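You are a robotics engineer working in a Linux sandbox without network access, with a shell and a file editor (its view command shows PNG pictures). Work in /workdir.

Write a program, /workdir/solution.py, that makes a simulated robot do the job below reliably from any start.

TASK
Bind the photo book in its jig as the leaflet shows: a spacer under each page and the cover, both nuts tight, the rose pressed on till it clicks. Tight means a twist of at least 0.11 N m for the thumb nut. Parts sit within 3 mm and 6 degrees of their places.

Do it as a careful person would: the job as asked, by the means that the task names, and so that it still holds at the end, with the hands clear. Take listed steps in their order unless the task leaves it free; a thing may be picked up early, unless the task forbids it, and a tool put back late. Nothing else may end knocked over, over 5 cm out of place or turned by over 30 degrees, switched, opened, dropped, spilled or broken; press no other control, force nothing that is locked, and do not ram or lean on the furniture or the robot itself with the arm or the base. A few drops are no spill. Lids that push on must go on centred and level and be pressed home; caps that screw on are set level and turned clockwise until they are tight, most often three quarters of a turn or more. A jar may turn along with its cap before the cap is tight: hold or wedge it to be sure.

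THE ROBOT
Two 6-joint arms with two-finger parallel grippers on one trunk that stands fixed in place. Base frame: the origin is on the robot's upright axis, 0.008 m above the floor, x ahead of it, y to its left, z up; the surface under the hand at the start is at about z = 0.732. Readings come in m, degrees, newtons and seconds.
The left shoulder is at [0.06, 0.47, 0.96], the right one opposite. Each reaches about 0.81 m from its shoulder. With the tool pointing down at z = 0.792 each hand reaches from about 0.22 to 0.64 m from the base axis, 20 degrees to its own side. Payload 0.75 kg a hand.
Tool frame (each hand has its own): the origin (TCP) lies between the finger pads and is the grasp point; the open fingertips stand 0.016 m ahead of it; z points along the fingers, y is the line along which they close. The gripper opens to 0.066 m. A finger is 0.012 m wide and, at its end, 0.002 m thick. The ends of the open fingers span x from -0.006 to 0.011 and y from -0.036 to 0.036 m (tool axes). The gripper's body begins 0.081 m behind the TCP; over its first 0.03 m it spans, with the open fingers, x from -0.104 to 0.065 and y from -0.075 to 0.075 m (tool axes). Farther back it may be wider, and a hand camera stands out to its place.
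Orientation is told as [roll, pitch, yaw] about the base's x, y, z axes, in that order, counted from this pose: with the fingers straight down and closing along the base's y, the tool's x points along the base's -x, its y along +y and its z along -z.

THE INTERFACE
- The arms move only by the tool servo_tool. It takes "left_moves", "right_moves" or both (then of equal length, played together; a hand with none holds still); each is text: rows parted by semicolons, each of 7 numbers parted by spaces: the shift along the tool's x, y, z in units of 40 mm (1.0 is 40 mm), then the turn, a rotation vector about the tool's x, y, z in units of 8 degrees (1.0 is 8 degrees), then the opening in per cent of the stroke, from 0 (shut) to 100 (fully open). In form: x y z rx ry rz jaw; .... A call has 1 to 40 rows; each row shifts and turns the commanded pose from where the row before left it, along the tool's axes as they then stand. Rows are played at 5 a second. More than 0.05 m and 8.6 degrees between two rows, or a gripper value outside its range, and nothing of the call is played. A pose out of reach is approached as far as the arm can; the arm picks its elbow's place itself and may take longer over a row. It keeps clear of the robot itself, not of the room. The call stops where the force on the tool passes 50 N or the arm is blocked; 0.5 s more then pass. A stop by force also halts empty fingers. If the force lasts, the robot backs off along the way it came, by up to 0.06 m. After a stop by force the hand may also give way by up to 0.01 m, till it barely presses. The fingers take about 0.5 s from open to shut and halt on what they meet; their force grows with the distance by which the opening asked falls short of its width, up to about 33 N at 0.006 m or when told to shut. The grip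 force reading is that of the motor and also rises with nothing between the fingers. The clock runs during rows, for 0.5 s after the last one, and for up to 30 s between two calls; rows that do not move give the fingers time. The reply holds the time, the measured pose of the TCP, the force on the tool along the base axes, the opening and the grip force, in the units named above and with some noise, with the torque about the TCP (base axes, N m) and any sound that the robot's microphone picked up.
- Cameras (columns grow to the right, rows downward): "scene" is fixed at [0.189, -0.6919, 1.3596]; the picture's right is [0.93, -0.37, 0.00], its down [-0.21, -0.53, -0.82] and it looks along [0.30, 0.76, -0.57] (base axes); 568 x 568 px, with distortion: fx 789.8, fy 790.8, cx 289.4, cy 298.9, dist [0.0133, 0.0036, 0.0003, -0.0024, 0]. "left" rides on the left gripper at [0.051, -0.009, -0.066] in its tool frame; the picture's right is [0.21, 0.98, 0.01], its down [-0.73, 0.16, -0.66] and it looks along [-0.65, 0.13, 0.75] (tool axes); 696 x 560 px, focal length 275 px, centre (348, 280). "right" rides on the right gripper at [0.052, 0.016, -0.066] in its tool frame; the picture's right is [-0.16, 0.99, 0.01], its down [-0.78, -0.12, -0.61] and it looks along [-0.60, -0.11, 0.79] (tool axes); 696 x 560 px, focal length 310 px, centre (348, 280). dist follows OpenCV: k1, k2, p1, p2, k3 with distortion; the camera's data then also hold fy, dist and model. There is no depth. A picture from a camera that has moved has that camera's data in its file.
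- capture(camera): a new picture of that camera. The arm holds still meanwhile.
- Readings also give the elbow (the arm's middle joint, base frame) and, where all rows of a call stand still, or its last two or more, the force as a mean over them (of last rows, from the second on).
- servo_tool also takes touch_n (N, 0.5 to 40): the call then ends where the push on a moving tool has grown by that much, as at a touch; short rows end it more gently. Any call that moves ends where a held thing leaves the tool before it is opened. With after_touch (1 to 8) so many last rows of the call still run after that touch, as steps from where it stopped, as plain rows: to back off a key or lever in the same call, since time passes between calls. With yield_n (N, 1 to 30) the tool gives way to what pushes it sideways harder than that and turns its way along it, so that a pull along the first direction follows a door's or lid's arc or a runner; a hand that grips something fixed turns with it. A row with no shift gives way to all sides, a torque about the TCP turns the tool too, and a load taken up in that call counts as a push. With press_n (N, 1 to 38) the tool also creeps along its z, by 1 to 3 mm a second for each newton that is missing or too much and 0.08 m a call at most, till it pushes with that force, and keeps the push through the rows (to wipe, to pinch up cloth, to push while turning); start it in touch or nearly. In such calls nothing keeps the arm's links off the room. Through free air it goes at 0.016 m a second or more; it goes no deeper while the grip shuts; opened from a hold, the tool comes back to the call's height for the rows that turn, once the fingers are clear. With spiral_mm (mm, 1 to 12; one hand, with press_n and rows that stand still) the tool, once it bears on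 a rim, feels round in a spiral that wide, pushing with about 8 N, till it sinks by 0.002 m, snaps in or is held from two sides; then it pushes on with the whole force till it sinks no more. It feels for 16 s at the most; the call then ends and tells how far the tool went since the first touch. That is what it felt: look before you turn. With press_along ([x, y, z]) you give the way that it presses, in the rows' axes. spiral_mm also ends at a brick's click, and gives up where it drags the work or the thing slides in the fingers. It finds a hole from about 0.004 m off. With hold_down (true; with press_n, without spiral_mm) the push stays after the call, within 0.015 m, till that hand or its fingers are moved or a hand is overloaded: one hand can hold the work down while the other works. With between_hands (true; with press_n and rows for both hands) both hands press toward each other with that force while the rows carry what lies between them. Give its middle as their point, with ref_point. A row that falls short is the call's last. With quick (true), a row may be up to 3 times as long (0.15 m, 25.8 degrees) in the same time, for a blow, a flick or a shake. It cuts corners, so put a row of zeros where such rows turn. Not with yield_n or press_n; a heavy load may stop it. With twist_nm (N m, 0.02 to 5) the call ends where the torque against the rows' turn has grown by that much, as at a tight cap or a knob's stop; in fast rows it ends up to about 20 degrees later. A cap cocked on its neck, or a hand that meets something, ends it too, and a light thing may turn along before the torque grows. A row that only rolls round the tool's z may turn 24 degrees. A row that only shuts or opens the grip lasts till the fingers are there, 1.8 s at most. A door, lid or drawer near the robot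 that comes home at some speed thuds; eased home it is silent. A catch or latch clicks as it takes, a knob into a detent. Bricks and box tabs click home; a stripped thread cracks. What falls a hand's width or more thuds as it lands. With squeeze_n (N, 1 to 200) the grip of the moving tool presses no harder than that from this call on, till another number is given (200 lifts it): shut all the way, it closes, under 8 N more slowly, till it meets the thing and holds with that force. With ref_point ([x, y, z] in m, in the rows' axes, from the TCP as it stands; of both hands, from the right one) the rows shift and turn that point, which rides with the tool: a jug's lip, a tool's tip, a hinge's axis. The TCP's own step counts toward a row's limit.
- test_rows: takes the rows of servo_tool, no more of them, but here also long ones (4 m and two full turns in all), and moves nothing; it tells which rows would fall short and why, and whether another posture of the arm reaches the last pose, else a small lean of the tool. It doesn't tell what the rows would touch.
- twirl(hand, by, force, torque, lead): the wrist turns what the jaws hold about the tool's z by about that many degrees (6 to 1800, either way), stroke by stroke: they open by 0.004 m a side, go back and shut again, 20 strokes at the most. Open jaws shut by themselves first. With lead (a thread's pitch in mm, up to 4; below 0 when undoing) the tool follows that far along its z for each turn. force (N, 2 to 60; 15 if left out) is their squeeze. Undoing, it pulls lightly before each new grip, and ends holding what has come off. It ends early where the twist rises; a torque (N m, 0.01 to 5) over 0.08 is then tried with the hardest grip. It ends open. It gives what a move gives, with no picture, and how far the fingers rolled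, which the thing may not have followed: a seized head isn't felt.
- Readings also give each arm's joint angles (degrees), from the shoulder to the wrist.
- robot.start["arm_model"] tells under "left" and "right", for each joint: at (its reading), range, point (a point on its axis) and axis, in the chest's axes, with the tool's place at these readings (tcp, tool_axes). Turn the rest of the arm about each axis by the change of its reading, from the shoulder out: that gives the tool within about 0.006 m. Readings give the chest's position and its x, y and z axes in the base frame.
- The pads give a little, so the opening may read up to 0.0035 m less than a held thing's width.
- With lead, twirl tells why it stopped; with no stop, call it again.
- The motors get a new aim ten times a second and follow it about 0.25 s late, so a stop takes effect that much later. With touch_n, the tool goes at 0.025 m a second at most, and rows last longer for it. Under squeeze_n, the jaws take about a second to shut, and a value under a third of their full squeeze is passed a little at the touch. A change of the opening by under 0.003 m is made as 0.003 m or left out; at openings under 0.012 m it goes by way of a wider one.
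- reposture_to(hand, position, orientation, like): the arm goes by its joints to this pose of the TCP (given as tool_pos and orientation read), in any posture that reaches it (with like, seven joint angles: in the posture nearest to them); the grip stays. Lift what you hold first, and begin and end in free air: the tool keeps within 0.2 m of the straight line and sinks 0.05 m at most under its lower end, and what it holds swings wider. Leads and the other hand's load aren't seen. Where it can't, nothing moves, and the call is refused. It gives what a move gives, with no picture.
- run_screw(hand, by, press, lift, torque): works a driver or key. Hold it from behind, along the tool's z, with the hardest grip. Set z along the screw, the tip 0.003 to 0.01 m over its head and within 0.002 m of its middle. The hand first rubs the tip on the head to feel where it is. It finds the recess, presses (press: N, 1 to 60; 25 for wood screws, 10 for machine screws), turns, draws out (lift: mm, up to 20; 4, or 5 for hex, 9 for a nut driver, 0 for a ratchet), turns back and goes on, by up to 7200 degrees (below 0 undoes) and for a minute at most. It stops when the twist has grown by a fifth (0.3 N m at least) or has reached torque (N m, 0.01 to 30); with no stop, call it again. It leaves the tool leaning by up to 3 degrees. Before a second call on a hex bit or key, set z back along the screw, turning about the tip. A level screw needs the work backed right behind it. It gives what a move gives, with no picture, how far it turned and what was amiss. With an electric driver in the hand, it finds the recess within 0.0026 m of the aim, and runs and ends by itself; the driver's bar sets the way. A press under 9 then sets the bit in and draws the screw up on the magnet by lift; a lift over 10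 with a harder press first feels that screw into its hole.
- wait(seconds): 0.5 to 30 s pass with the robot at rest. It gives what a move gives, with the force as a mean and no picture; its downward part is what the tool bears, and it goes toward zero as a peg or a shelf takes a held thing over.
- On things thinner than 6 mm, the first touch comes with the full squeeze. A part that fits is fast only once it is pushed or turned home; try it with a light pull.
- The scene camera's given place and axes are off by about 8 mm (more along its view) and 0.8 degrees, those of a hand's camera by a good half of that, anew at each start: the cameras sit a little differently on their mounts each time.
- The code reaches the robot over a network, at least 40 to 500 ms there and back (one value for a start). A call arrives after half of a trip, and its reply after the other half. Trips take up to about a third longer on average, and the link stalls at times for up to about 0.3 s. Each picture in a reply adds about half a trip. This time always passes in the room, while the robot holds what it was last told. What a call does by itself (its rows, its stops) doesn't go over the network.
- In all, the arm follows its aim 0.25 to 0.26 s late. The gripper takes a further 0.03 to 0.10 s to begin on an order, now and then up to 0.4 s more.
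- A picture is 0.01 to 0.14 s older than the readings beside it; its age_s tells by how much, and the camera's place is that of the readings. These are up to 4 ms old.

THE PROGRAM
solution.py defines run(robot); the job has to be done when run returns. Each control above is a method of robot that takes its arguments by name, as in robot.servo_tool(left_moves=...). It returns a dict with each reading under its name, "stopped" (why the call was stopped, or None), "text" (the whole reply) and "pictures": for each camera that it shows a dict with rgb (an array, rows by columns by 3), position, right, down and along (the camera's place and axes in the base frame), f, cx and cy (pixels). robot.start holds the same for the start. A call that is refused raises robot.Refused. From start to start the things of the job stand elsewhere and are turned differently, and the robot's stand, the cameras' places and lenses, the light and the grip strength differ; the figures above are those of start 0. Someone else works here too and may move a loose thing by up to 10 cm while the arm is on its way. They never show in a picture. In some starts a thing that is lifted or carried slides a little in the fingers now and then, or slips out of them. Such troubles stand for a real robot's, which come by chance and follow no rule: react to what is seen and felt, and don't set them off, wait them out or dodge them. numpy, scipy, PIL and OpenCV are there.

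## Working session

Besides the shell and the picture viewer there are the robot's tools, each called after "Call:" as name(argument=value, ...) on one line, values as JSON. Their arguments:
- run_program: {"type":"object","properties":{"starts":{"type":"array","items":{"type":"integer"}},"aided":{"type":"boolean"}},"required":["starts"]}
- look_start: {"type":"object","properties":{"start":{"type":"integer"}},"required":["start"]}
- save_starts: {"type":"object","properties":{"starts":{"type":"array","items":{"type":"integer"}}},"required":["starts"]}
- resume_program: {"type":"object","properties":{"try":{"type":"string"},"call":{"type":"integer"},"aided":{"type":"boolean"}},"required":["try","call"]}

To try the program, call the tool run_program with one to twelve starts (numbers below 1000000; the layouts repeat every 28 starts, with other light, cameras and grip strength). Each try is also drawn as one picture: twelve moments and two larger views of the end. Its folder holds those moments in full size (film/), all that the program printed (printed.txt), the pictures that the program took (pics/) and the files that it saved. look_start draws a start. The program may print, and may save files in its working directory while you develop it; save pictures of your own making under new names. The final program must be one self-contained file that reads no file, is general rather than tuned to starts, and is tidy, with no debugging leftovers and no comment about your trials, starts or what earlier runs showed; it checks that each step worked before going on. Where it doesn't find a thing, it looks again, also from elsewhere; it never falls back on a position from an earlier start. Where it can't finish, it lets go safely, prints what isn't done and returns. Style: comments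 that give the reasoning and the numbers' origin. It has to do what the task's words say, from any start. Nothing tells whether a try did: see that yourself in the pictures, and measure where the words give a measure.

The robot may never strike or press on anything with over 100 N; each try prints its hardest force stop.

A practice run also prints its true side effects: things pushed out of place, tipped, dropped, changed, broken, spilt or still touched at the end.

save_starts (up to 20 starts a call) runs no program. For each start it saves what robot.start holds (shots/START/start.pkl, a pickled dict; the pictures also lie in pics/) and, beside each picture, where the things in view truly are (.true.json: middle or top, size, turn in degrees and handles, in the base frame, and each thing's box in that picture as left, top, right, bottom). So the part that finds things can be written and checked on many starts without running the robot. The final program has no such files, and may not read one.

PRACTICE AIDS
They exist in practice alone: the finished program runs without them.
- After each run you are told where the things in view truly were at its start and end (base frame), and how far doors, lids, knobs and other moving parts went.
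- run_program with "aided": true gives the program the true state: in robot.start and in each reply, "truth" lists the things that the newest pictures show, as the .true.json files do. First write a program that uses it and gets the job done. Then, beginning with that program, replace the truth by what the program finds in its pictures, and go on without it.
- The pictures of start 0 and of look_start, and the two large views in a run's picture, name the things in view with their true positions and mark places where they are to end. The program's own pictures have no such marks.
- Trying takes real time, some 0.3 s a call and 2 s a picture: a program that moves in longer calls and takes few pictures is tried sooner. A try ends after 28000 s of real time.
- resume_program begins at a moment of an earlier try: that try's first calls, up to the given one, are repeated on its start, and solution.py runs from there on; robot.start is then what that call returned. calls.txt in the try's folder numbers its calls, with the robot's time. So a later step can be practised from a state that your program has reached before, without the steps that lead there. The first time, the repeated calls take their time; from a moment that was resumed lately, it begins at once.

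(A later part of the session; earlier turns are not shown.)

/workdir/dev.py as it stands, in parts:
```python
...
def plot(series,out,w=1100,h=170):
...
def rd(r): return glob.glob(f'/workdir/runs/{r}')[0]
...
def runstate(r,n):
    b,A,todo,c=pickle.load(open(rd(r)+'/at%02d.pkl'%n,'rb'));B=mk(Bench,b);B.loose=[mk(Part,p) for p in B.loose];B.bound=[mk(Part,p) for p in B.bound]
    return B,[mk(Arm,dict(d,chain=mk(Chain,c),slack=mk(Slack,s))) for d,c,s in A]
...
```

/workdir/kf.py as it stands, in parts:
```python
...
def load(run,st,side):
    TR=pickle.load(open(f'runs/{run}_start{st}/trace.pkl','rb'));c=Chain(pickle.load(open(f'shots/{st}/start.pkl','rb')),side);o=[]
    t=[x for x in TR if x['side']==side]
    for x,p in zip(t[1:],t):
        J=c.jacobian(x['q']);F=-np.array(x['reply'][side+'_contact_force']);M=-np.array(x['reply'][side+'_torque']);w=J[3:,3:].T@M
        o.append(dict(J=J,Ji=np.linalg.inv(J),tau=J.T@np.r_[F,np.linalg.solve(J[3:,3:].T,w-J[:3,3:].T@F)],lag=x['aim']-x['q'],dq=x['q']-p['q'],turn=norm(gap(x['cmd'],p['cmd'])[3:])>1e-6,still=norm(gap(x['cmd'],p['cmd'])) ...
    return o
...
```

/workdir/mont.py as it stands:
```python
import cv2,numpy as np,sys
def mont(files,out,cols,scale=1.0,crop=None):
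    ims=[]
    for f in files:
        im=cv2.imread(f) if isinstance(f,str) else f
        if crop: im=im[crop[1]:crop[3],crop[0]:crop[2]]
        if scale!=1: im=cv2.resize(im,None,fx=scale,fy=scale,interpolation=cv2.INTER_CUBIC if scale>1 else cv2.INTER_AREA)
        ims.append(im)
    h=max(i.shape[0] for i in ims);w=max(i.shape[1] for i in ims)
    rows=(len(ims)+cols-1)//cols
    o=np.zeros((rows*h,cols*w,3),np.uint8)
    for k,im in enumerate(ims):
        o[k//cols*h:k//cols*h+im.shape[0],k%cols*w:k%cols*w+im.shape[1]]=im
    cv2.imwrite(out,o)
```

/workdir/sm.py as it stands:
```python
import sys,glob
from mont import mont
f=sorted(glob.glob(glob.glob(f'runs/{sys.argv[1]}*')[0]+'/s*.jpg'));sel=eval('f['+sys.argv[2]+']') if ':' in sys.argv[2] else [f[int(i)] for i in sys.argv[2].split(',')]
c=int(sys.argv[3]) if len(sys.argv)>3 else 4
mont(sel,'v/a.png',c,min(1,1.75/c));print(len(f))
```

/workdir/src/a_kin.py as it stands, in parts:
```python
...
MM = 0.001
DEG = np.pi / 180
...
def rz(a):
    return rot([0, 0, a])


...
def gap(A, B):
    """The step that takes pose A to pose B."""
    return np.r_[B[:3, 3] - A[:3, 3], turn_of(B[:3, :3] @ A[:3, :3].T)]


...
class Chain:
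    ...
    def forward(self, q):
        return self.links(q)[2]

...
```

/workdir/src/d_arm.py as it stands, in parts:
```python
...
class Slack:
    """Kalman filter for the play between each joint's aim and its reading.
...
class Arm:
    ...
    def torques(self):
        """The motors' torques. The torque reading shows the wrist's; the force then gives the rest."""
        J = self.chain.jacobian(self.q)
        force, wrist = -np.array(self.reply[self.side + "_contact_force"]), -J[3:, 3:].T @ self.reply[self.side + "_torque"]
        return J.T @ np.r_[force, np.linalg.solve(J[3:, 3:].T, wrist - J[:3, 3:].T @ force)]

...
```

```bash
cd /workdir; sed -n '/SAVED at10/,$p' runs/030_start4/log.txt | grep -v '      in\|lower\|home' | cut -c1-190
```

```text
 85 SAVED at10 call 475 t 714.1
 85 nut right cost 0.2  [502.68 -87.83 743.14] tilt 5 u -3 t 714.1
 85     book [ 0.13 -0.18  0.02  0.    0.02  0.01] q0.95
 85     posts [-0.3  -0.2  -0.16] q0.90 0.94
 86     see nut [ 0.1  -0.24  0.2   0.06 -0.19 -0.  ] z9.13 q0.90
 87     see nut [ 0.14  0.07  0.36  0.23 -0.04 -0.  ] z9.30 q0.94
 88     shut op 16.8 gf 32.7 F [-13.5, -13.3, 3.9] M [-0.14, 0.32, -0.03]
 88     hold [ 0.77 -0.46  0.35  0.    0.43 -0.  ] q0.80 op16.8
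 89     hold [ 0.05 -0.08 -0.39  0.26  0.   -0.  ] q0.95 op16.8
 90     book [0.17 0.11 0.13 0.02 0.02 0.02] q0.95
 90     posts [ 0.02 -0.11 -0.05] q0.88 0.47
 90     hold [-0.1  -0.   -0.21 -0.12 -0.27 -0.  ] q0.97 op16.0
 91     see nut [-0.8  -0.12 -0.24 -0.12  0.23 -0.  ] z50.64 q0.97
 92 tighten right tilt 0 span 335 t 766.4
 92     see nut [ 0.27 -0.51 -0.06  0.05  0.2  -0.  ] z50.58 q0.98
 93     see nut [-0.18  0.28 -0.06  0.02  0.12 -0.  ] z50.51 q0.95
 94     stroke [ 0  1 -3  2 -5  1  3  0  1 -1  5 -3  1 -3] lo [-0.45 -0.87 -0.65] hi [0.67 0.12 0.95] op16.8
 94     see nut [ 0.84  0.2  -0.78  0.08  0.36 -0.  ] z49.72 q0.98
 95     stroke [ 5 -3  1 -4  2 -1  5  2  1  3  1 -6  4 -1] lo [-1.39 -1.46 -0.48] hi [0.83 0.75 0.89] op16.0
 95     see nut [-1.03 -1.01 -0.41  0.21  0.23  0.  ] z49.29 q0.96
 96     stroke [-5  3  0  2  2  1 -1  6  8  2  0  0  2  2  1  4] lo [-0.08 -0.02 -0.25] hi [0.46 0.48 1.43] op17.2
 96     see nut [ 0.68  0.17 -0.57  0.06  0.09  0.  ] z48.70 q0.96
 97     stroke [ 2  1  4  7  1  0  4  1  1  2  3  2  3  5  0 -2] lo [-1.21 -0.6  -0.21] hi [-0.2   0.58  0.7 ] op16.0
 97     see nut [-0.22  0.06 -0.93  0.12  0.07  0.  ] z47.74 q0.95
 98     stroke [ 3  4  4  2  1 -4  5  2  4  6  4  1  5  3] lo [-0.77 -0.91 -0.46] hi [0.23 0.01 0.3 ] op17.2
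 98     see nut [-0.07 -0.   -0.8   0.11  0.24  0.  ] z46.92 q0.97
 99     stroke [ 3 -2 -1  7 16 22] lo [ 0.79 -0.89 -0.32] hi [1.49 0.61 0.48] op16.0
 99     see nut [ 0.14  0.56 -0.39  0.09 -0.05  0.  ] z46.52 q0.93
100   twist 0.192 proud -0.47
100 SAVED at11 call 635 t 1016.9
100 nut right cost 4.4  [ 239.87 -209.9   743.14] tilt 20 u 5 t 1016.9
100     book [ 0.7   0.86 -0.    0.04  0.02  0.26] q0.96
100     posts [-0.11 -0.31 -0.03] q0.90 0.94
101     see nut [ 0.65  0.33  0.51 -0.   -0.06  0.  ] z9.31 q0.98
102     see nut [ 0.1   0.18  0.75  0.03 -0.02 -0.  ] z9.56 q0.95
103     shut op 16.4 gf 32.5 F [-4.3, -5.6, 5.1] M [0.06, -0.24, 0.03]
103     hold [-0.27  0.16  1.05  0.05 -0.25  0.  ] q0.97 op16.4
104     hold [-0.06  0.07  0.16  0.01  0.18 -0.  ] q0.98 op16.4
105     book [ 0.01 -0.07 -0.22  0.03  0.01  0.09] q0.97
105     posts [0. 0. 0.] q0.00 0.02
105     hold [ 0.04  0.01  0.13 -0.01 -0.15  0.  ] q0.94 op16.4
106     MISSED
106     hold [-0.02  0.01 -0.01 -0.03  0.12 -0.  ] q0.97 op16.0
107     book [ 0.17  0.02 -0.1   0.03  0.01  0.  ] q0.97
107     posts [0. 0. 0.] q0.00 0.02
107     hold [ 0.   -0.    0.02  0.04  0.    0.  ] q0.92 op16.0
108     MISSED
108     hold [-0.02 -0.02 -0.13 -0.22 -0.13  0.  ] q0.96 op16.0
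109     book [-0.19  0.21  0.05  0.01  0.   -0.12] q0.94
109     posts [-0.11 -0.27 -0.01] q0.93 0.94
109     hold [ 0.01 -0.03 -0.11  0.3   0.15  0.  ] q0.97 op16.0
110     book [-0.14 -0.14 -0.01  0.01  0.01  0.11] q0.97
110     posts [0. 0. 0.] q0.00 0.02
110     hold [ 0.03  0.05  0.07 -0.84 -0.09 -0.  ] q0.93 op16.0
111     see nut [-0.06 -0.77 -0.37 -0.28  0.16 -0.  ] z51.37 q0.91
112 tighten left tilt 10 span 135 t 669.2
112     see nut [ 0.23 -0.37 -0.53  0.15  0.19 -0.  ] z50.83 q0.96
113     see nut [-0.36  0.08  0.15  0.15  0.19  0.  ] z50.98 q0.98
114     stroke [ 2 -4 -7 -2 -7 -5] lo [-0.12 -0.37  0.6 ] hi [1.07 0.61 1.99] op17.2
114     see nut [ 1.   -0.38 -0.6   0.19  0.17 -0.  ] z50.36 q0.99
115     stroke [-4  2 -1 -4 -6 -4] lo [ 0.21 -0.59  0.78] hi [2.27 0.2  2.19] op16.0
115     see nut [-0.17 -0.22 -0.24 -0.03  0.13  0.  ] z50.11 q0.97
116     stroke [-2  0 -1 -4 -3 -1] lo [ 0.46 -0.86  0.63] hi [2.24 0.12 1.63] op16.0
116     see nut [-0.17 -0.09 -0.04  0.04  0.14  0.  ] z50.07 q0.97
117     stroke [-8 -1 -8 -7  0 -3] lo [-0.09  0.05  0.19] hi [0.69 0.6  4.5 ] op16.0
117     see nut [-0.46  0.36 -0.18  0.18  0.14 -0.  ] z49.88 q0.97
118     stroke [ 0 -5 -5 -4 -5 -5] lo [ 0.18 -0.3   0.48] hi [1.33 0.46 4.99] op16.0
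118     see nut [ 0.09  0.37 -0.43  0.01  0.15 -0.  ] z49.45 q0.97
119     stroke [-6 -6 -7 -6 -8 -3] lo [-0.08 -0.52  0.97] hi [0.56 0.38 1.48] op16.0
119     see nut [ 0.23 -0.12 -0.27  0.08  0.15  0.  ] z49.17 q0.97
120     stroke [-5 -7 -4 -6 -8 -6] lo [-0.65 -0.66 -0.23] hi [0.44 0.61 1.19] op16.0
120     see nut [ 0.11  0.21 -0.26  0.12  0.15  0.  ] z48.91 q0.96
121     stroke [-4 -7 -9 -7 -5 -5] lo [-0.67 -0.28 -0.33] hi [0.39 0.6  0.  ] op16.0
121     see nut [-0.64 -0.25 -0.51  0.18  0.21  0.  ] z48.39 q0.97
122     stroke [-7 -4 -4 -5 -5 -3] lo [ 0.47 -0.49 -0.28] hi [1.05 0.55 0.41] op16.0
122     see nut [ 0.28 -0.18 -0.18  0.15  0.12  0.  ] z48.21 q0.97
123     stroke [-5 -9 -5 -8 -5 -4] lo [-0.51 -0.23  0.21] hi [0.31 1.83 1.78] op16.0
123     see nut [ 0.54  0.06 -0.33  0.07  0.15  0.  ] z47.87 q0.96
124     stroke [ -3  -3  -9 -10  -5  -4] lo [-1.05  0.   -0.32] hi [-0.09  0.77  1.09] op16.0
124     see nut [-0.24 -0.07 -0.4   0.07  0.09  0.  ] z47.46 q0.97
125     stroke [-6 -7 -6 -5 -5 -4] lo [-0.58 -0.22 -0.13] hi [0.22 1.14 0.66] op16.0
125     see nut [-0.57 -0.4  -0.39  0.22  0.16  0.  ] z47.06 q0.97
126     stroke [ -6  -4  -4 -11  -3  -5] lo [0.28 0.07 0.11] hi [0.75 1.54 1.21] op16.0
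126     see nut [ 0.81  0.15 -0.12  0.01  0.16  0.  ] z46.93 q0.97
127     stroke [ 0  2 19 18] lo [-0.01  0.12  0.72] hi [0.44 0.65 3.35] op16.4
127     see nut [-0.02  0.65  0.19 -0.04  0.02  0.  ] z47.12 q0.95
128   twist 0.184 proud 0.12
128 SAVED at12 call 886 t 1412.2
128 rose right cost 0.9  [ 553.04 -115.46  747.03] tilt 10 u -4 t 1091.3
128     book [-0.17 -0.58  0.23  0.02  0.02 -0.4 ] q0.98
128     see rose [-0.44  0.05  0.03  0.    0.    0.  ] z12.88 q0.93
129     see rose [-0.1   0.14  0.01  0.    0.    0.  ] z12.86 q0.93
130     shut op 19.6 gf 33.3 F [-18.0, -14.5, 2.9] M [0.06, -0.23, 0.08]
130     hold [-0.03  0.48  0.1   0.    0.    0.  ] q0.93 op19.6
131     hold [ 0.22  0.16 -0.09  0.    0.    0.  ] q0.95 op19.6
132     book [ 0.01 -0.06 -0.19  0.02  0.   -0.01] q0.95
132     hold [ 0.02 -0.14  0.04  0.    0.    0.  ] q0.95 op19.6
133     see rose [-0.12 -0.45  0.05  0.    0.    0.  ] z53.26 q0.93
134     see rose [-0.06 -0.17  0.02  0.    0.    0.  ] z53.28 q0.93
135       press 1 [-0.9  -0.81 -1.15 -0.38  0.22 -0.08] op 0.0 gf 25.9 F [2.9, 2.4, 4.9] M [-0.34, 0.12, 0.03]
135   HEARD snap 1481.6
135       press 4 [-0.67 -1.52 -2.95 -0.29  0.11 -0.11] op 0.0 gf 25.9 F [6.0, 6.7, 10.1] M [-0.13, 0.06, 0.02]
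135     see rose [ 0.44  0.6  -0.07  0.    0.    0.  ] z53.21 q0.92
136   rose proud 2.15
```

```bash
cd /workdir && sed -n '/tighten/,$p' runs/030_start14/log.txt | grep -v '      in\|lower' | cut -c1-190; for s in 2 4 7 14; do grep -c MISSED runs/030_start$s/log.txt; grep leaflet runs/030_start$s/log.txt; done
```

```text
118 tighten right tilt 0 span 335 t 675.1
118     see nut [ 0.45  0.06 -0.12 -0.08  0.13  0.  ] z50.98 q0.87
119     see nut [ 0.13 -0.04  0.41 -0.1   0.14 -0.  ] z51.41 q0.97
120       nohome [-0.98 -0.63 -3.38 -0.7   0.33  0.13]
120     stroke [ 2  1 -1 -4  0  1  0  0 -6 -2  3  0  1 -4] lo [-1.15 -0.53  0.  ] hi [2.07 2.18 7.69] op16.8
120     see nut [-3.4   2.87  4.55 -5.95 -0.6  -4.43] z56.15 q0.94
121       nohome [ 0.09 -0.44  2.97 -0.42  0.29  0.14]
121     stroke [-1 -4 -4 -5  1  0 -2 -2  0 -1  0 -2 -5 -4] lo [-0.7  -1.44  2.37] hi [1.79 0.66 7.76] op17.1
121     see nut [ 2.27 -4.5   2.    4.17  0.03 -3.06] z58.22 q0.96
122       home 4 [ 0.28  0.04 -0.52 -0.33  0.35  0.03]
122     stroke [ 2 -1 -3 -1 -3 -2 -1  0 -2 -5 -2 -2 -1  2] lo [-2.04 -2.77 -2.68] hi [1.35 0.94 4.21] op16.0
122     see nut [-7.26 -0.08 -3.6  -0.37 -3.25 -8.43] z54.48 q0.89
123       home 5 [ 0.18 -0.43 -0.19 -0.28  0.27 -0.  ]
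123     stroke [-4 -1  1  6  1  4 -1 -5 -2  2 -5 -5 -2 -3] lo [-0.31 -2.43  0.  ] hi [2.58 0.46 4.39] op17.1
123     see nut [ 5.83  1.8   2.59 -0.72  4.63 -2.41] z57.17 q0.93
124       nohome [ 0.81  0.51  1.58  0.22 -0.23 -0.19]
124     stroke [-4 -3  0 -3  2  2 -4 -4 -2 -5 -4  0 -6 -1] lo [ 0.11 -2.07 -0.91] hi [2.21 0.63 4.58] op16.5
124     see nut [ 0.68 -1.91 -1.72 -0.05  0.35  0.  ] z55.38 q0.92
125       home 1 [ 0.29 -0.59 -1.38  0.    0.23 -0.09]
125     stroke [ 2 -4 -6 -2 -3 -2  0 -4 -8  1  3 -4 -7 -1] lo [-0.62 -1.1  -0.31] hi [1.91 0.54 5.69] op16.5
125     see nut [ 0.64 -4.73  1.2   4.02 -0.04 -0.76] z56.63 q0.93
126       nohome [ 0.44  0.27  1.93 -0.59  0.53  0.12]
126     stroke [-4 -1 -1 -2  2  0 -4  0 -1  2 -5  1  0 -3] lo [-0.1  -1.68 -2.17] hi [1.26 1.07 5.62] op17.1
126     see nut [-1.95  0.04 -1.2  -0.2   0.19  0.  ] z55.38 q0.89
127       nohome [ 0.07  0.3   1.74 -0.01  0.09  0.19]
127     stroke [-3  0 -1 -1  3  1  0  0  1 -2  0  5  0 -1] lo [-0.03  0.29  0.42] hi [0.77 1.58 1.33] op16.0
127     see nut [-0.83 -2.85  0.56  1.29 -0.84  0.01] z55.96 q0.89
128       home 1 [-0.32  0.54  0.79 -0.34  0.35 -0.01]
128     stroke [-3 -6 -3  0  2  1 -1 -5 -3  0 -1  0 -8  1] lo [-0.32 -2.78 -1.32] hi [3.37 1.53 1.68] op17.1
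128     see nut [ 3.11  0.59 -1.92  0.33  1.16 -0.14] z53.96 q0.93
129       home 3 [-0.05 -0.11 -0.71  0.61 -0.57  0.17]
129     stroke [-3 -3 -6 -1  2  1  1 -8 -3  2  2 -6  1 -4] lo [-1.33 -0.66 -0.8 ] hi [0.97 1.45 3.2 ] op15.7
129     see nut [ 0.52 -0.28 -0.24 -0.13  0.28 -0.  ] z53.71 q0.89
130   twist 0.036 proud 6.45
130   TROUBLE tighten the nut is not tight on the cover
130 tighten right tilt 0 span 115 t 1393.0
130     see nut [-0.03  0.21 -0.5  -0.11  0.18  0.  ] z53.19 q0.93
131     see nut [-0.05 -0.06  0.27 -0.1   0.18 -0.  ] z53.47 q0.93
132       nohome [ 0.43  0.47  2.16  0.12 -0.13 -0.01]
132     stroke [-3 -5 -2  0 -4] lo [0.35 0.87 0.95] hi [1.04 1.78 2.75] op16.0
132     see nut [-0.5   1.49  0.13 -0.04  0.44 -0.  ] z53.60 q0.91
133       nohome [-0.97  0.16 -0.46  0.3   0.   -0.21]
133     stroke [-2  0 -3 -4 -3] lo [-1.07  0.07  0.  ] hi [0.28 1.72 7.19] op17.1
133     see nut [ -1.65   7.07  -1.12  -6.93  -0.27 -13.51] z52.44 q0.95
134       home 1 [0.45 0.43 0.94 0.03 0.15 0.11]
134     stroke [-4 -1 -2 -1  1] lo [0.36 0.73 0.  ] hi [2.   2.02 9.19] op16.2
134     see nut [  2.72  -0.76   2.4   -0.1    4.74 -18.74] z54.93 q0.89
135       nohome [ 0.06 -0.17  2.84 -0.18  0.38  0.03]
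135     stroke [-4 -4 -4 -5 -2] lo [-0.23 -0.35  2.72] hi [3.36 1.84 6.91] op17.1
135     see nut [-2.88 -1.37 -2.    0.29  0.56 13.63] z52.86 q0.93
136       home 1 [-0.41  0.06  0.95 -0.36  0.47  0.11]
136     stroke [-4 -7 -3 -3  5] lo [-0.79 -1.16 -0.51] hi [-0.02  0.38  3.3 ] op16.2
136     see nut [-0.83 -2.52  0.13 -0.18  0.19 -0.  ] z52.99 q0.90
137       home 2 [-0.32 -0.33 -1.16 -0.67  0.52  0.1 ]
137     stroke [ 0  0 -5 -3  2] lo [-1.14 -1.74  0.  ] hi [-0.53 -0.22  3.3 ] op17.1
137     see nut [ 0.85  5.1  -0.64 -2.91 -0.04 -1.98] z52.32 q0.89
138       home 4 [-0.21  0.68  1.35 -0.06  0.19 -0.08]
138     stroke [ 0 -1 -6  0  1] lo [-0.51  0.07  0.  ] hi [1.58 0.79 2.98] op16.2
138     see nut [-4.69 -0.68 -0.15  0.05  1.5   2.71] z52.17 q0.91
139       nohome [-0.57 -0.49 -2.88 -0.06  0.19  0.09]
139     stroke [ 3 -1 -2 -2 -3] lo [-1.5  -2.02 -3.09] hi [0.75 0.42 3.6 ] op17.1
139     see nut [ -2.75   9.13  -3.85  -2.97   4.2  -13.81] z48.16 q0.67
140       home 3 [ 0.36 -0.29  0.55  0.15 -0.04  0.01]
140     stroke [-4 -5  1 -3 -3] lo [-0.54 -0.49  0.  ] hi [0.28 1.8  1.57] op16.8
140     see nut [ 13.18  -5.94  -6.53 -14.96  -1.27   4.89] z41.36 q0.16
141   TROUBLE tighten the part is no longer where it was
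141 tighten right tilt 0 span 120 t 1583.6
141     see nut [ 0.11  2.71 -2.11  3.18 -0.24  3.14] z45.97 q0.16
142   TROUBLE tighten the part is no longer where it was
142 tighten right tilt 0 span 120 t 1593.5
142     see nut [-10.46   3.23  14.09   2.57  -9.26  12.13] z62.81 q0.21
143   TROUBLE tighten the part is no longer where it was
10
  0 leaflet (0, 1, 2, 3) 1.31 1.01 0.19
6
  0 leaflet (0, 1, 2, 3) 1.29 0.98 0.2
54
  0 leaflet (0, 1, 2, 3) 1.19 0.96 0.19
11
  0 leaflet (0, 1, 2, 3) 1.17 0.96 0.19
```

```bash
cd /workdir && ls -l --time-style=+%T runs/030_start*/at{00,10,11}.pkl runs/030_start*/log.txt | awk '{print $6,$7}'; grep SAVED runs/030_start*/log.txt | grep 'at00\|at1[012]'; python sm.py 030_start14 118,119,120,121,122,129,130,134,138,139,140,141
```

```text
17:46:26 runs/030_start14/at00.pkl
17:57:38 runs/030_start14/at10.pkl
18:38:00 runs/030_start14/log.txt
17:46:24 runs/030_start2/at00.pkl
18:01:14 runs/030_start2/at10.pkl
18:23:12 runs/030_start2/at11.pkl
18:24:16 runs/030_start2/log.txt
17:46:23 runs/030_start4/at00.pkl
17:57:30 runs/030_start4/at10.pkl
18:11:30 runs/030_start4/at11.pkl
18:24:28 runs/030_start4/log.txt
17:46:20 runs/030_start7/at00.pkl
17:56:32 runs/030_start7/at10.pkl
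18:28:08 runs/030_start7/at11.pkl
19:12:27 runs/030_start7/log.txt
runs/030_start14/log.txt:  0 SAVED at00 call 47 t 124.0
runs/030_start14/log.txt: 92 SAVED at10 call 453 t 716.3
runs/030_start2/log.txt:  0 SAVED at00 call 47 t 129.8
runs/030_start2/log.txt:101 SAVED at10 call 555 t 921.8
runs/030_start2/log.txt:137 SAVED at11 call 882 t 1418.1
runs/030_start4/log.txt:  0 SAVED at00 call 47 t 123.8
runs/030_start4/log.txt: 85 SAVED at10 call 475 t 714.1
runs/030_start4/log.txt:100 SAVED at11 call 635 t 1016.9
runs/030_start4/log.txt:128 SAVED at12 call 886 t 1412.2
runs/030_start7/log.txt:  0 SAVED at00 call 47 t 124.3
runs/030_start7/log.txt: 87 SAVED at10 call 440 t 671.1
runs/030_start7/log.txt:147 SAVED at11 call 880 t 1285.3
143
```

View /workdir/v/a.png

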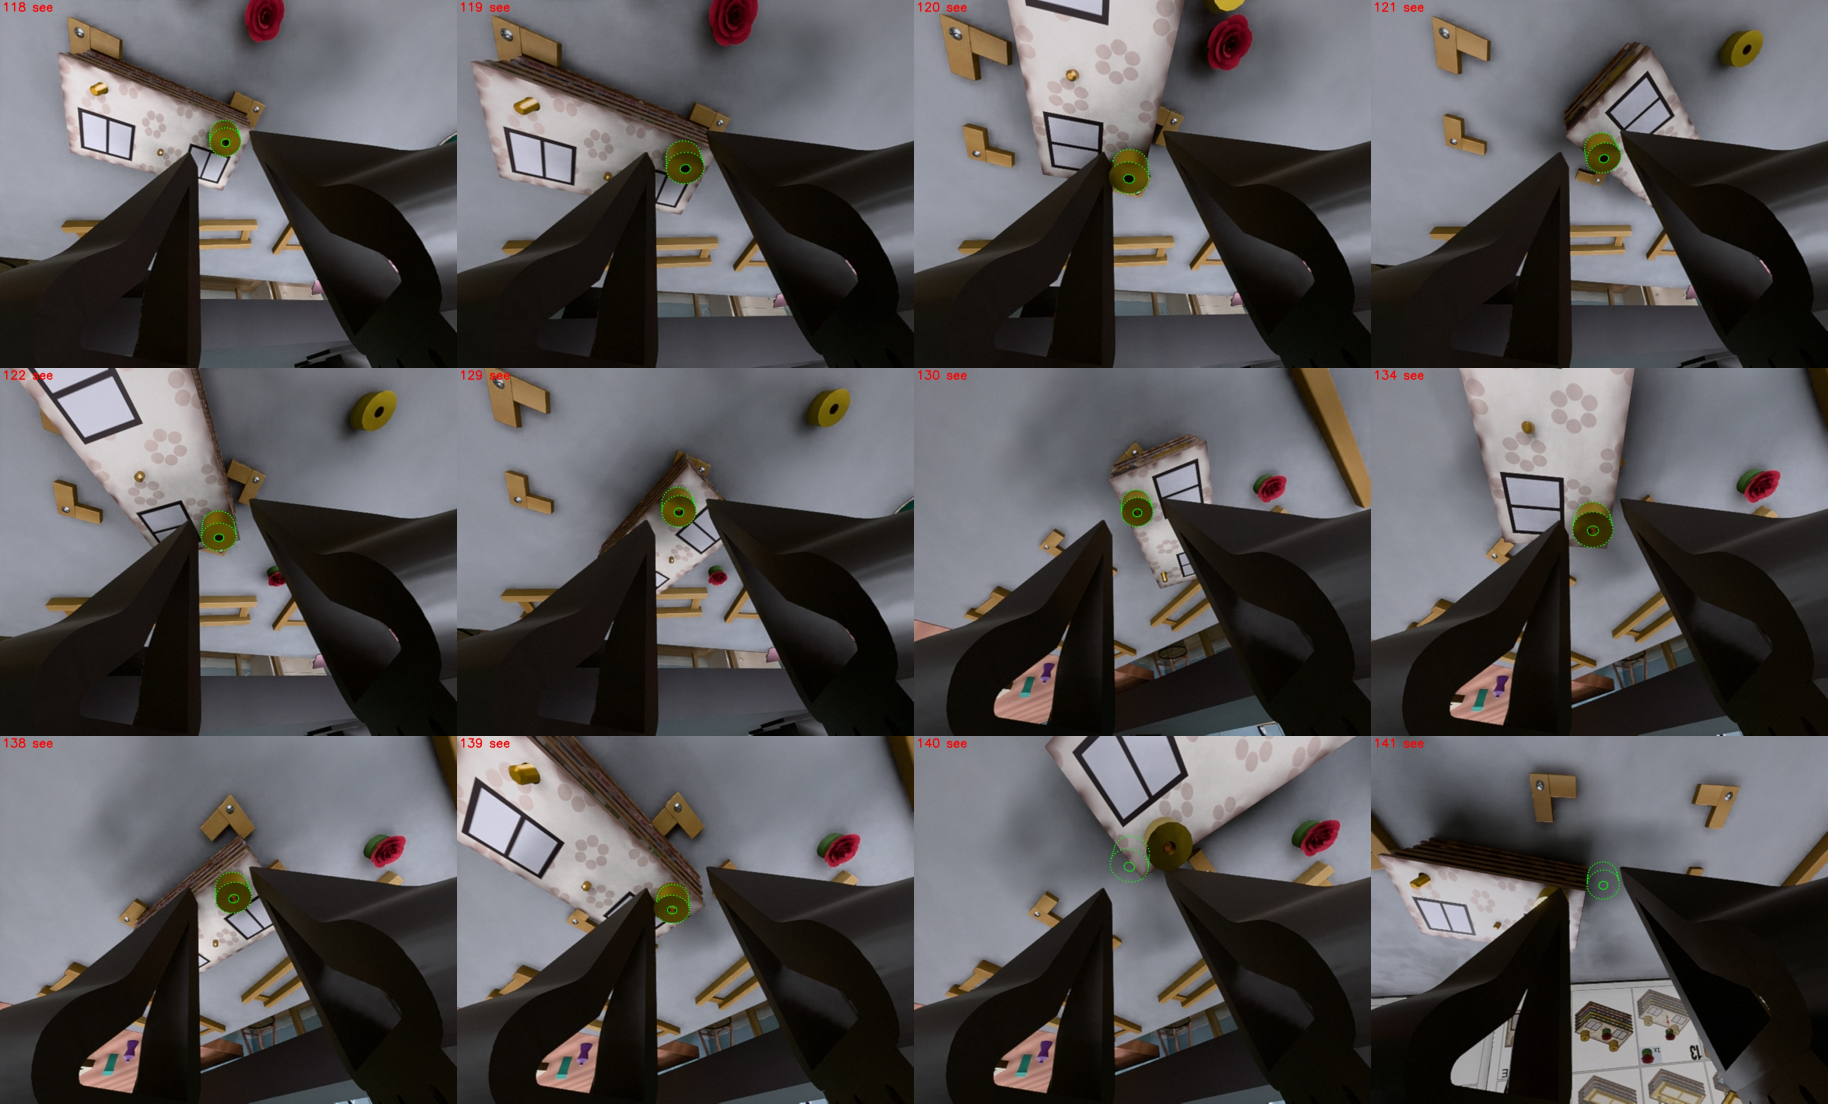

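```bash
cd /workdir && cat > tr.py <<'EOF'
from dev import *
r=sys.argv[1];t0,t1=map(float,sys.argv[2:4]);TR=pickle.load(open(rd(r)+'/trace.pkl','rb'));B,A=runstate(sys.argv[4] if len(sys.argv)>4 else r,0);A={a.side:a for a in A};ref=None
for e in TR:
    if t0<=e['reply']['t']<=t1:
        a=A[e['side']];a.q=e['q'];a.reply=e['reply'];T=a.T
        if ref is None: ref=T
        print('%6.1f'%e['reply']['t'],'%2d'%e['n'],'op%2.0f'%(e['reply'][a.side+'_opening']/MM),np.round((T-ref)[:3,3]/MM,1),'q5 %4.0f'%(e['q'][5]/DEG),'lag',((e['aim']-e['q'])/DEG)[:5],'mid',(e['x'][1:5]/DEG),'h',e['x'][7:9]/DEG,'tq',a.torques()[1:5])
EOF
python tr.py 030_start14 872 930
```

```text
 874.0  7 op16 [0. 0. 0.] q5 -164 lag [-0.03 -1.87  1.05 -0.23 -0.74] mid [-1.12  0.73 -0.27 -0.39] h [0.8  0.42] tq [-3.48 -0.4   0.1  -0.31]
 875.8  6 op16 [ 0.6 -0.7  1.8] q5 -164 lag [-0.06 -0.96  1.87 -0.15 -1.46] mid [-1.04  0.76 -0.27 -0.37] h [0.78 0.42] tq [ 0.93  0.45  0.08 -0.32]
 877.0  2 op16 [ -0.4   0.4 -11.5] q5 -164 lag [-0.15 -1.17  1.41 -0.27 -0.74] mid [-1.06  0.78 -0.27 -0.44] h [0.78 0.42] tq [-0.63  0.62  0.04 -0.3 ]
 878.0  2 op16 [ 0.1 -0.3 -9.3] q5 -164 lag [ 0.07 -0.73  1.08 -0.28 -0.74] mid [-1.07  0.78 -0.28 -0.41] h [0.78 0.42] tq [ 1.13 -0.85 -0.01  0.32]
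 879.0  2 op16 [ -0.7   0.7 -10.9] q5 -164 lag [-0.08 -1.44  1.27 -0.3  -0.54] mid [-1.07  0.78 -0.28 -0.42] h [0.78 0.42] tq [-2.01  0.39 -0.    0.06]
 880.0  2 op16 [ -0.3   0.6 -13. ] q5 -164 lag [-0.18 -1.1   1.19 -0.23 -0.61] mid [-1.07  0.78 -0.28 -0.42] h [0.78 0.42] tq [-1.19  0.63 -0.04 -0.31]
 881.0  2 op16 [ -0.2   0.4 -13.4] q5 -164 lag [-0.12 -1.07  1.61 -0.38 -0.92] mid [-1.07  0.78 -0.28 -0.42] h [0.78 0.42] tq [-0.39  0.66 -0.01 -0.31]
 882.0  2 op16 [  0.4  -0.2 -13.2] q5 -164 lag [ 0.01 -0.56  1.44 -0.32 -1.07] mid [-1.07  0.78 -0.28 -0.42] h [0.78 0.42] tq [ 1.68  0.03 -0.04 -0.29]
 883.0  2 op16 [ -0.5   0.5 -13.5] q5 -164 lag [-0.12 -1.22  1.16 -0.29 -0.35] mid [-1.07  0.78 -0.28 -0.42] h [0.78 0.42] tq [-1.19  0.12  0.04  0.34]
 884.0  2 op16 [  0.4  -0.2 -13.1] q5 -164 lag [ 0.03 -0.48  1.34 -0.43 -1.01] mid [-1.07  0.78 -0.28 -0.42] h [0.78 0.42] tq [ 0.63  0.23 -0.1  -0.33]
 886.2  7 op16 [-0.4  0.3 -2. ] q5 -165 lag [-0.14 -2.02  1.12 -0.29 -0.65] mid [-1.07  0.78 -0.28 -0.42] h [0.78 0.42] tq [-3.67 -0.18  0.09 -0.18]
 889.0 11 op16 [-28.6  31.8   0. ] q5 -164 lag [-0.28 -1.93  1.08 -0.19 -1.01] mid [-1.1   0.8  -0.29 -0.4 ] h [0.77 0.42] tq [-4.39  0.64  0.1  -0.31]
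 891.8 10 op16 [-0.7 -1.3  6.2] q5 -165 lag [ 0.06 -0.32  0.64 -0.16 -0.63] mid [-1.06  0.7  -0.3  -0.48] h [0.79 0.42] tq [ 1.7  -0.66  0.15  0.28]
 893.8  7 op16 [-0.2 -1.4 -2.1] q5 -165 lag [ 0.15 -0.36  0.67 -0.15 -0.4 ] mid [-1.02  0.67 -0.3  -0.57] h [0.79 0.42] tq [ 0.49  0.79  0.09 -0.3 ]
 895.0  2 op16 [ 1.5 -1.5 -7.5] q5 -165 lag [ 0.14 -0.41  0.62 -0.17 -0.41] mid [-1.09  0.65 -0.3  -0.53] h [0.74 0.41] tq [ 2.07 -0.48  0.04  0.28]
 896.0  2 op16 [ 1.5 -1.2 -1.9] q5 -165 lag [ 0.03 -1.    1.44 -0.18 -0.86] mid [-1.13  0.66 -0.3  -0.54] h [0.75 0.41] tq [ 1.57 -0.5   0.06  0.29]
 897.0  2 op16 [ 0.2 -0.1 -9.1] q5 -165 lag [-0.23 -1.22  1.21 -0.1  -0.63] mid [-1.17  0.68 -0.3  -0.53] h [0.76 0.41] tq [-1.63  0.31  0.07 -0.28]
 898.0  2 op16 [  0.1  -0.  -10.1] q5 -165 lag [-0.02 -1.29  1.46 -0.19 -0.89] mid [-1.13  0.7  -0.3  -0.51] h [0.75 0.41] tq [-1.24  0.18  0.04 -0.24]
 899.0  2 op16 [  0.1  -0.  -10.1] q5 -165 lag [-0.02 -1.2   1.24 -0.18 -0.76] mid [-1.11  0.73 -0.3  -0.5 ] h [0.75 0.41] tq [-1.16  0.14  0.04 -0.22]
 900.0  2 op16 [ -0.2   0.5 -11.9] q5 -165 lag [-0.03 -1.16  0.86 -0.22 -0.51] mid [-1.11  0.73 -0.3  -0.5 ] h [0.75 0.41] tq [-1.37  0.68  0.   -0.28]
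 901.0  2 op16 [ -0.4   0.5 -14. ] q5 -165 lag [ 0.02 -1.07  0.67 -0.17 -0.31] mid [-1.11  0.73 -0.3  -0.5 ] h [0.75 0.41] tq [-2.55  0.08 -0.01 -0.29]
 902.2  2 op16 [  0.6  -0.6 -14.5] q5 -165 lag [-0.12 -0.15  0.16 -0.15 -0.32] mid [-1.11  0.73 -0.3  -0.5 ] h [0.75 0.41] tq [ 0.88  0.66  0.07 -0.33]
 903.2  2 op16 [  0.7  -0.8 -14.6] q5 -165 lag [ 0.06 -0.4   0.49 -0.25 -0.27] mid [-1.11  0.73 -0.3  -0.5 ] h [0.75 0.41] tq [ 0.12  0.67 -0.04 -0.3 ]
 904.2  2 op16 [  0.7  -1.1 -14.6] q5 -165 lag [-0.32 -0.35  0.55 -0.18 -0.3 ] mid [-1.11  0.73 -0.3  -0.5 ] h [0.75 0.41] tq [ 0.71  0.83  0.06 -0.32]
 905.2  2 op16 [ -0.3  -0.1 -15.2] q5 -165 lag [ 0.22 -1.01  0.39 -0.16  0.23] mid [-1.11  0.73 -0.3  -0.5 ] h [0.75 0.41] tq [-0.54 -0.12  0.09  0.43]
 906.6  1 op22 [ -0.5   1.4 -14.6] q5 -165 lag [ 0.16 -1.15  0.87 -0.19 -0.62] mid [-1.11  0.73 -0.3  -0.5 ] h [0.75 0.41] tq [-0.51 -1.12  0.04  0.31]
 908.6  7 op22 [-1.5  2.1 -7.3] q5 -165 lag [-0.05 -2.2   0.86 -0.15 -0.57] mid [-1.11  0.73 -0.3  -0.5 ] h [0.75 0.41] tq [-3.55 -1.67 -0.06  0.32]
 909.6  1 op66 [-1.   1.6 -6.6] q5 -165 lag [-0.04 -2.15  0.86 -0.21 -0.41] mid [-1.17  0.76 -0.28 -0.48] h [0.74 0.41] tq [-4.3  -0.83  0.1  -0.3 ]
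 918.7 37 op66 [-166.5  477.2  189.1] q5   -5 lag [-0.18 -0.42  0.07  0.75  0.58] mid [-1.17  0.76 -0.28 -0.48] h [0.74 0.41] tq [-1.34  1.38 -0.04  0.33]
 929.9 40 op30 [ 1.8 -1.   7.6] q5 -170 lag [-0.02 -1.21  2.88  0.16 -1.96] mid [-0.17  0.01 -0.02 -0.19] h [0.74 0.48] tq [ 1.82 -0.05  0.03  0.31]
```

```bash
cd /workdir && python tr.py 030_start14 929 975;  python tr.py 030_start4 835 868
```

```text
 929.9 40 op30 [0. 0. 0.] q5 -170 lag [-0.02 -1.21  2.88  0.16 -1.96] mid [-0.17  0.01 -0.02 -0.19] h [0.74 0.48] tq [ 1.82 -0.05  0.03  0.31]
 932.3  8 op30 [  1.3  -0.5 -24.9] q5 -170 lag [-0.24 -1.22  2.1   0.36 -1.13] mid [-0.5   0.11  0.02 -0.32] h [0.7  0.48] tq [-0.23  0.45  0.02 -0.33]
 933.5  2 op30 [  0.8  -1.1 -19.6] q5 -170 lag [-0.19 -1.69  2.53  0.29 -1.48] mid [-0.56  0.33  0.09 -0.18] h [0.69 0.48] tq [ 0.6  -0.44  0.04  0.35]
 934.5  2 op30 [  2.2   0.4 -14.9] q5 -170 lag [-0.07 -1.88  3.83  0.38 -2.09] mid [-0.66  0.33  0.08 -0.2 ] h [0.7  0.48] tq [2.26 0.12 0.02 0.32]
 935.5  2 op30 [ -0.5  -2.3 -24.9] q5 -170 lag [-0.11 -2.32  2.81  0.32 -1.54] mid [-0.74  0.36  0.09 -0.18] h [0.71 0.48] tq [-2.97 -0.43  0.02 -0.35]
 936.5  2 op30 [ -0.7  -2.6 -26.9] q5 -170 lag [-0.19 -1.69  1.56  0.32 -0.93] mid [-0.67  0.41  0.09 -0.12] h [0.71 0.48] tq [-3.03 -0.33  0.01 -0.34]
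 937.5  2 op30 [ -0.7  -2.6 -26.9] q5 -170 lag [-0.13 -1.34  0.67  0.32 -0.39] mid [-0.61  0.42  0.09 -0.1 ] h [0.7  0.48] tq [-2.3  -0.41  0.04  0.01]
 938.5  1 op17 [ -0.6  -2.5 -27. ] q5 -170 lag [-0.13 -1.43  0.83  0.32 -0.46] mid [-0.61  0.4   0.09 -0.1 ] h [0.7  0.48] tq [-1.83  0.51  0.11 -0.34]
 940.1  5 op17 [ -0.9  -2.4 -23. ] q5 -146 lag [-0.05 -0.53  1.04  0.17 -0.92] mid [-0.61  0.4   0.09 -0.1 ] h [0.7  0.48] tq [ 1.87 -0.32 -0.07  0.3 ]
 941.7  5 op17 [ -0.8  -2.5 -26.8] q5 -122 lag [-0.15 -1.41  1.47  0.11 -0.99] mid [-0.61  0.4   0.09 -0.1 ] h [0.7  0.48] tq [ 0.16 -0.64  0.13  0.36]
 943.3  5 op17 [ -0.2  -1.1 -23.2] q5  -98 lag [-0.08 -1.44  2.44  0.13 -1.67] mid [-0.61  0.4   0.09 -0.1 ] h [0.7  0.48] tq [-0.19  0.29  0.13 -0.38]
 944.9  5 op17 [  2.1  -0.7 -20.2] q5  -74 lag [-0.07 -1.61  3.16  0.08 -1.92] mid [-0.61  0.4   0.09 -0.1 ] h [0.7  0.48] tq [-0.44 -0.05 -0.05 -0.32]
 946.5  5 op17 [  1.5  -1.5 -19.3] q5  -50 lag [ 0.01 -0.89  1.71  0.21 -1.3 ] mid [-0.61  0.4   0.09 -0.1 ] h [0.7  0.48] tq [ 1.62 -0.41 -0.08  0.29]
 948.1  5 op17 [  1.6  -1.2 -21.3] q5  -26 lag [ 0.03 -1.04  1.58  0.16 -0.89] mid [-0.61  0.4   0.09 -0.1 ] h [0.7  0.48] tq [-0.31  0.94  0.11 -0.51]
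 949.7  5 op17 [  1.9  -1.3 -21.3] q5   -2 lag [ 0.03 -0.89  1.39  0.21 -0.78] mid [-0.61  0.4   0.09 -0.1 ] h [0.7  0.48] tq [ 0.3  -0.12  0.11 -0.03]
 951.3  5 op17 [  2.1  -0.9 -21.4] q5   22 lag [ 0.01 -0.83  1.24  0.25 -0.54] mid [-0.61  0.4   0.09 -0.1 ] h [0.7  0.48] tq [ 0.46  1.32  0.15 -0.5 ]
 952.9  5 op17 [  1.7  -1.1 -22.6] q5   46 lag [ 0.04 -1.45  2.83  0.13 -1.78] mid [-0.61  0.4   0.09 -0.1 ] h [0.7  0.48] tq [ 1.8  -0.3  -0.1   0.27]
 954.5  5 op17 [  2.3  -0.7 -20.3] q5   70 lag [ 0.02 -1.02  1.91  0.22 -1.07] mid [-0.61  0.4   0.09 -0.1 ] h [0.7  0.48] tq [ 1.57 -0.47 -0.1   0.26]
 956.1  5 op17 [  1.8  -0.7 -22.1] q5   94 lag [ 0.03 -1.52  2.43  0.1  -1.4 ] mid [-0.61  0.4   0.09 -0.1 ] h [0.7  0.48] tq [ 0.14 -0.48  0.13  0.19]
 957.7  5 op17 [  1.7  -0.4 -21.9] q5  118 lag [ 0.01 -1.37  2.28  0.09 -1.28] mid [-0.61  0.4   0.09 -0.1 ] h [0.7  0.48] tq [-0.85  0.21  0.16 -0.39]
 959.3  5 op17 [  0.1   0.2 -23.8] q5  142 lag [-0.14 -1.46  2.1   0.1  -1.21] mid [-0.61  0.4   0.09 -0.1 ] h [0.7  0.48] tq [-0.46 -1.18  0.11  0.24]
 960.9  5 op17 [  1.6  -0.1 -20.5] q5  165 lag [-0.14 -1.67  3.26  0.14 -2.07] mid [-0.61  0.4   0.09 -0.1 ] h [0.7  0.48] tq [ 1.58 -0.34 -0.02  0.24]
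 962.4  1 op30 [  1.   -0.5 -22.1] q5  165 lag [-0.18 -1.74  3.09  0.19 -2.03] mid [-0.61  0.4   0.09 -0.1 ] h [0.7  0.48] tq [-1.28  0.09 -0.12 -0.36]
 835.4  5 op16 [0. 0. 0.] q5  -95 lag [ 0.27 -1.14  0.68  0.59 -0.76] mid [-1.16  0.65  0.39 -0.39] h [0.83 0.45] tq [ 0.61 -1.29  0.15  0.31]
 836.9  5 op16 [ 0.1 -0.  -0.5] q5  -71 lag [ 0.14 -1.07  0.47  0.57 -0.44] mid [-1.16  0.65  0.39 -0.39] h [0.83 0.45] tq [-0.86  1.09 -0.03 -0.4 ]
 838.5  5 op16 [-0.4  0.  -0.5] q5  -47 lag [ 0.27 -0.45  0.3   0.51 -0.48] mid [-1.16  0.65  0.39 -0.39] h [0.83 0.45] tq [ 0.96  0.64  0.15 -0.12]
 840.0  5 op16 [-0.7  0.2 -0.5] q5  -23 lag [ 0.12 -0.67  0.72  0.45 -0.98] mid [-1.16  0.65  0.39 -0.39] h [0.83 0.45] tq [ 1.51  1.17 -0.14 -0.47]
 841.5  5 op16 [-1.2  0.4 -0.8] q5    1 lag [ 0.11 -1.73  0.72  0.3  -0.66] mid [-1.16  0.65  0.39 -0.39] h [0.83 0.45] tq [-0.81  0.9   0.12 -0.07]
 843.1  5 op16 [-1.5  1.1 -0.5] q5   25 lag [-0.   -1.3   0.96  0.44 -1.  ] mid [-1.16  0.65  0.39 -0.39] h [0.83 0.45] tq [-0.75 -0.13  0.04 -0.39]
 844.6  5 op16 [-1.7  1.5 -0.5] q5   49 lag [-0.13 -1.8   0.91  0.41 -0.74] mid [-1.16  0.65  0.39 -0.39] h [0.83 0.45] tq [ 0.7  -0.11  0.11  0.19]
 846.2  5 op16 [-1.6  2.2  0.1] q5   73 lag [-0.19 -1.19  1.03  0.43 -0.77] mid [-1.16  0.65  0.39 -0.39] h [0.83 0.45] tq [-1.52  0.3   0.08 -0.44]
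 847.7  5 op16 [-1.5  2.1 -0.8] q5   97 lag [-0.11 -1.15  0.74  0.3  -0.43] mid [-1.16  0.65  0.39 -0.39] h [0.83 0.45] tq [ 0.1  -0.07  0.15  0.31]
 849.3  5 op16 [-1.5  1.9 -0.8] q5  121 lag [-0.12 -1.22  0.74  0.32 -0.68] mid [-1.16  0.65  0.39 -0.39] h [0.83 0.45] tq [-0.76  0.83 -0.07 -0.35]
 850.8  5 op16 [-1.   1.8 -0.9] q5  145 lag [-0.08 -1.17  0.81  0.35 -0.46] mid [-1.16  0.65  0.39 -0.39] h [0.83 0.45] tq [ 0.47 -0.09  0.16  0.38]
 852.4  5 op16 [-0.8  1.3 -0.7] q5  168 lag [ 0.11 -1.18  0.76  0.5  -0.61] mid [-1.16  0.65  0.39 -0.39] h [0.83 0.45] tq [ 1.1  -0.7   0.17  0.43]
 853.3  1 op30 [-1.1  1.4 -0.7] q5  168 lag [ 0.11 -1.17  0.73  0.4  -0.62] mid [-1.16  0.65  0.39 -0.39] h [0.83 0.45] tq [-1.05 -0.97  0.13  0.22]
```

```bash
cd /workdir && cat > t6.py <<'EOF'
from dev import *
S=[]
for r in sys.argv[1:]:
  TR=pickle.load(open(rd(r)+'/trace.pkl','rb'));B,A=runstate(r,0);A={a.side:a for a in A}
  for side in A:
    a=A[side];E=[];Q=[]
    for e in TR:
        if e['side']!=side: continue
        a.q=e['q'];a.reply=e['reply'];tq=a.torques()
        d=gap(a.chain.forward(a.q+Slack.SOFT*tq),e['cmd']);R=rz(a.q[0])
        E.append(np.r_[d[:3]@R/MM,d[3:]@R/DEG]);Q.append(a.q/DEG)
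    E=np.array(E);Q=np.array(Q)
    if len(E)>200: S+=[(r+side+' rad,tan,z',E[:700,:3],10),('q0 q2-60 q5/3',np.c_[Q[:700,0],Q[:700,2]-60,Q[:700,5]/3],70)]
plot(S,'v/a.png',1500,120)
EOF
python t6.py 030_start14 030_start4 030_start2
```

```text
(no output)
```

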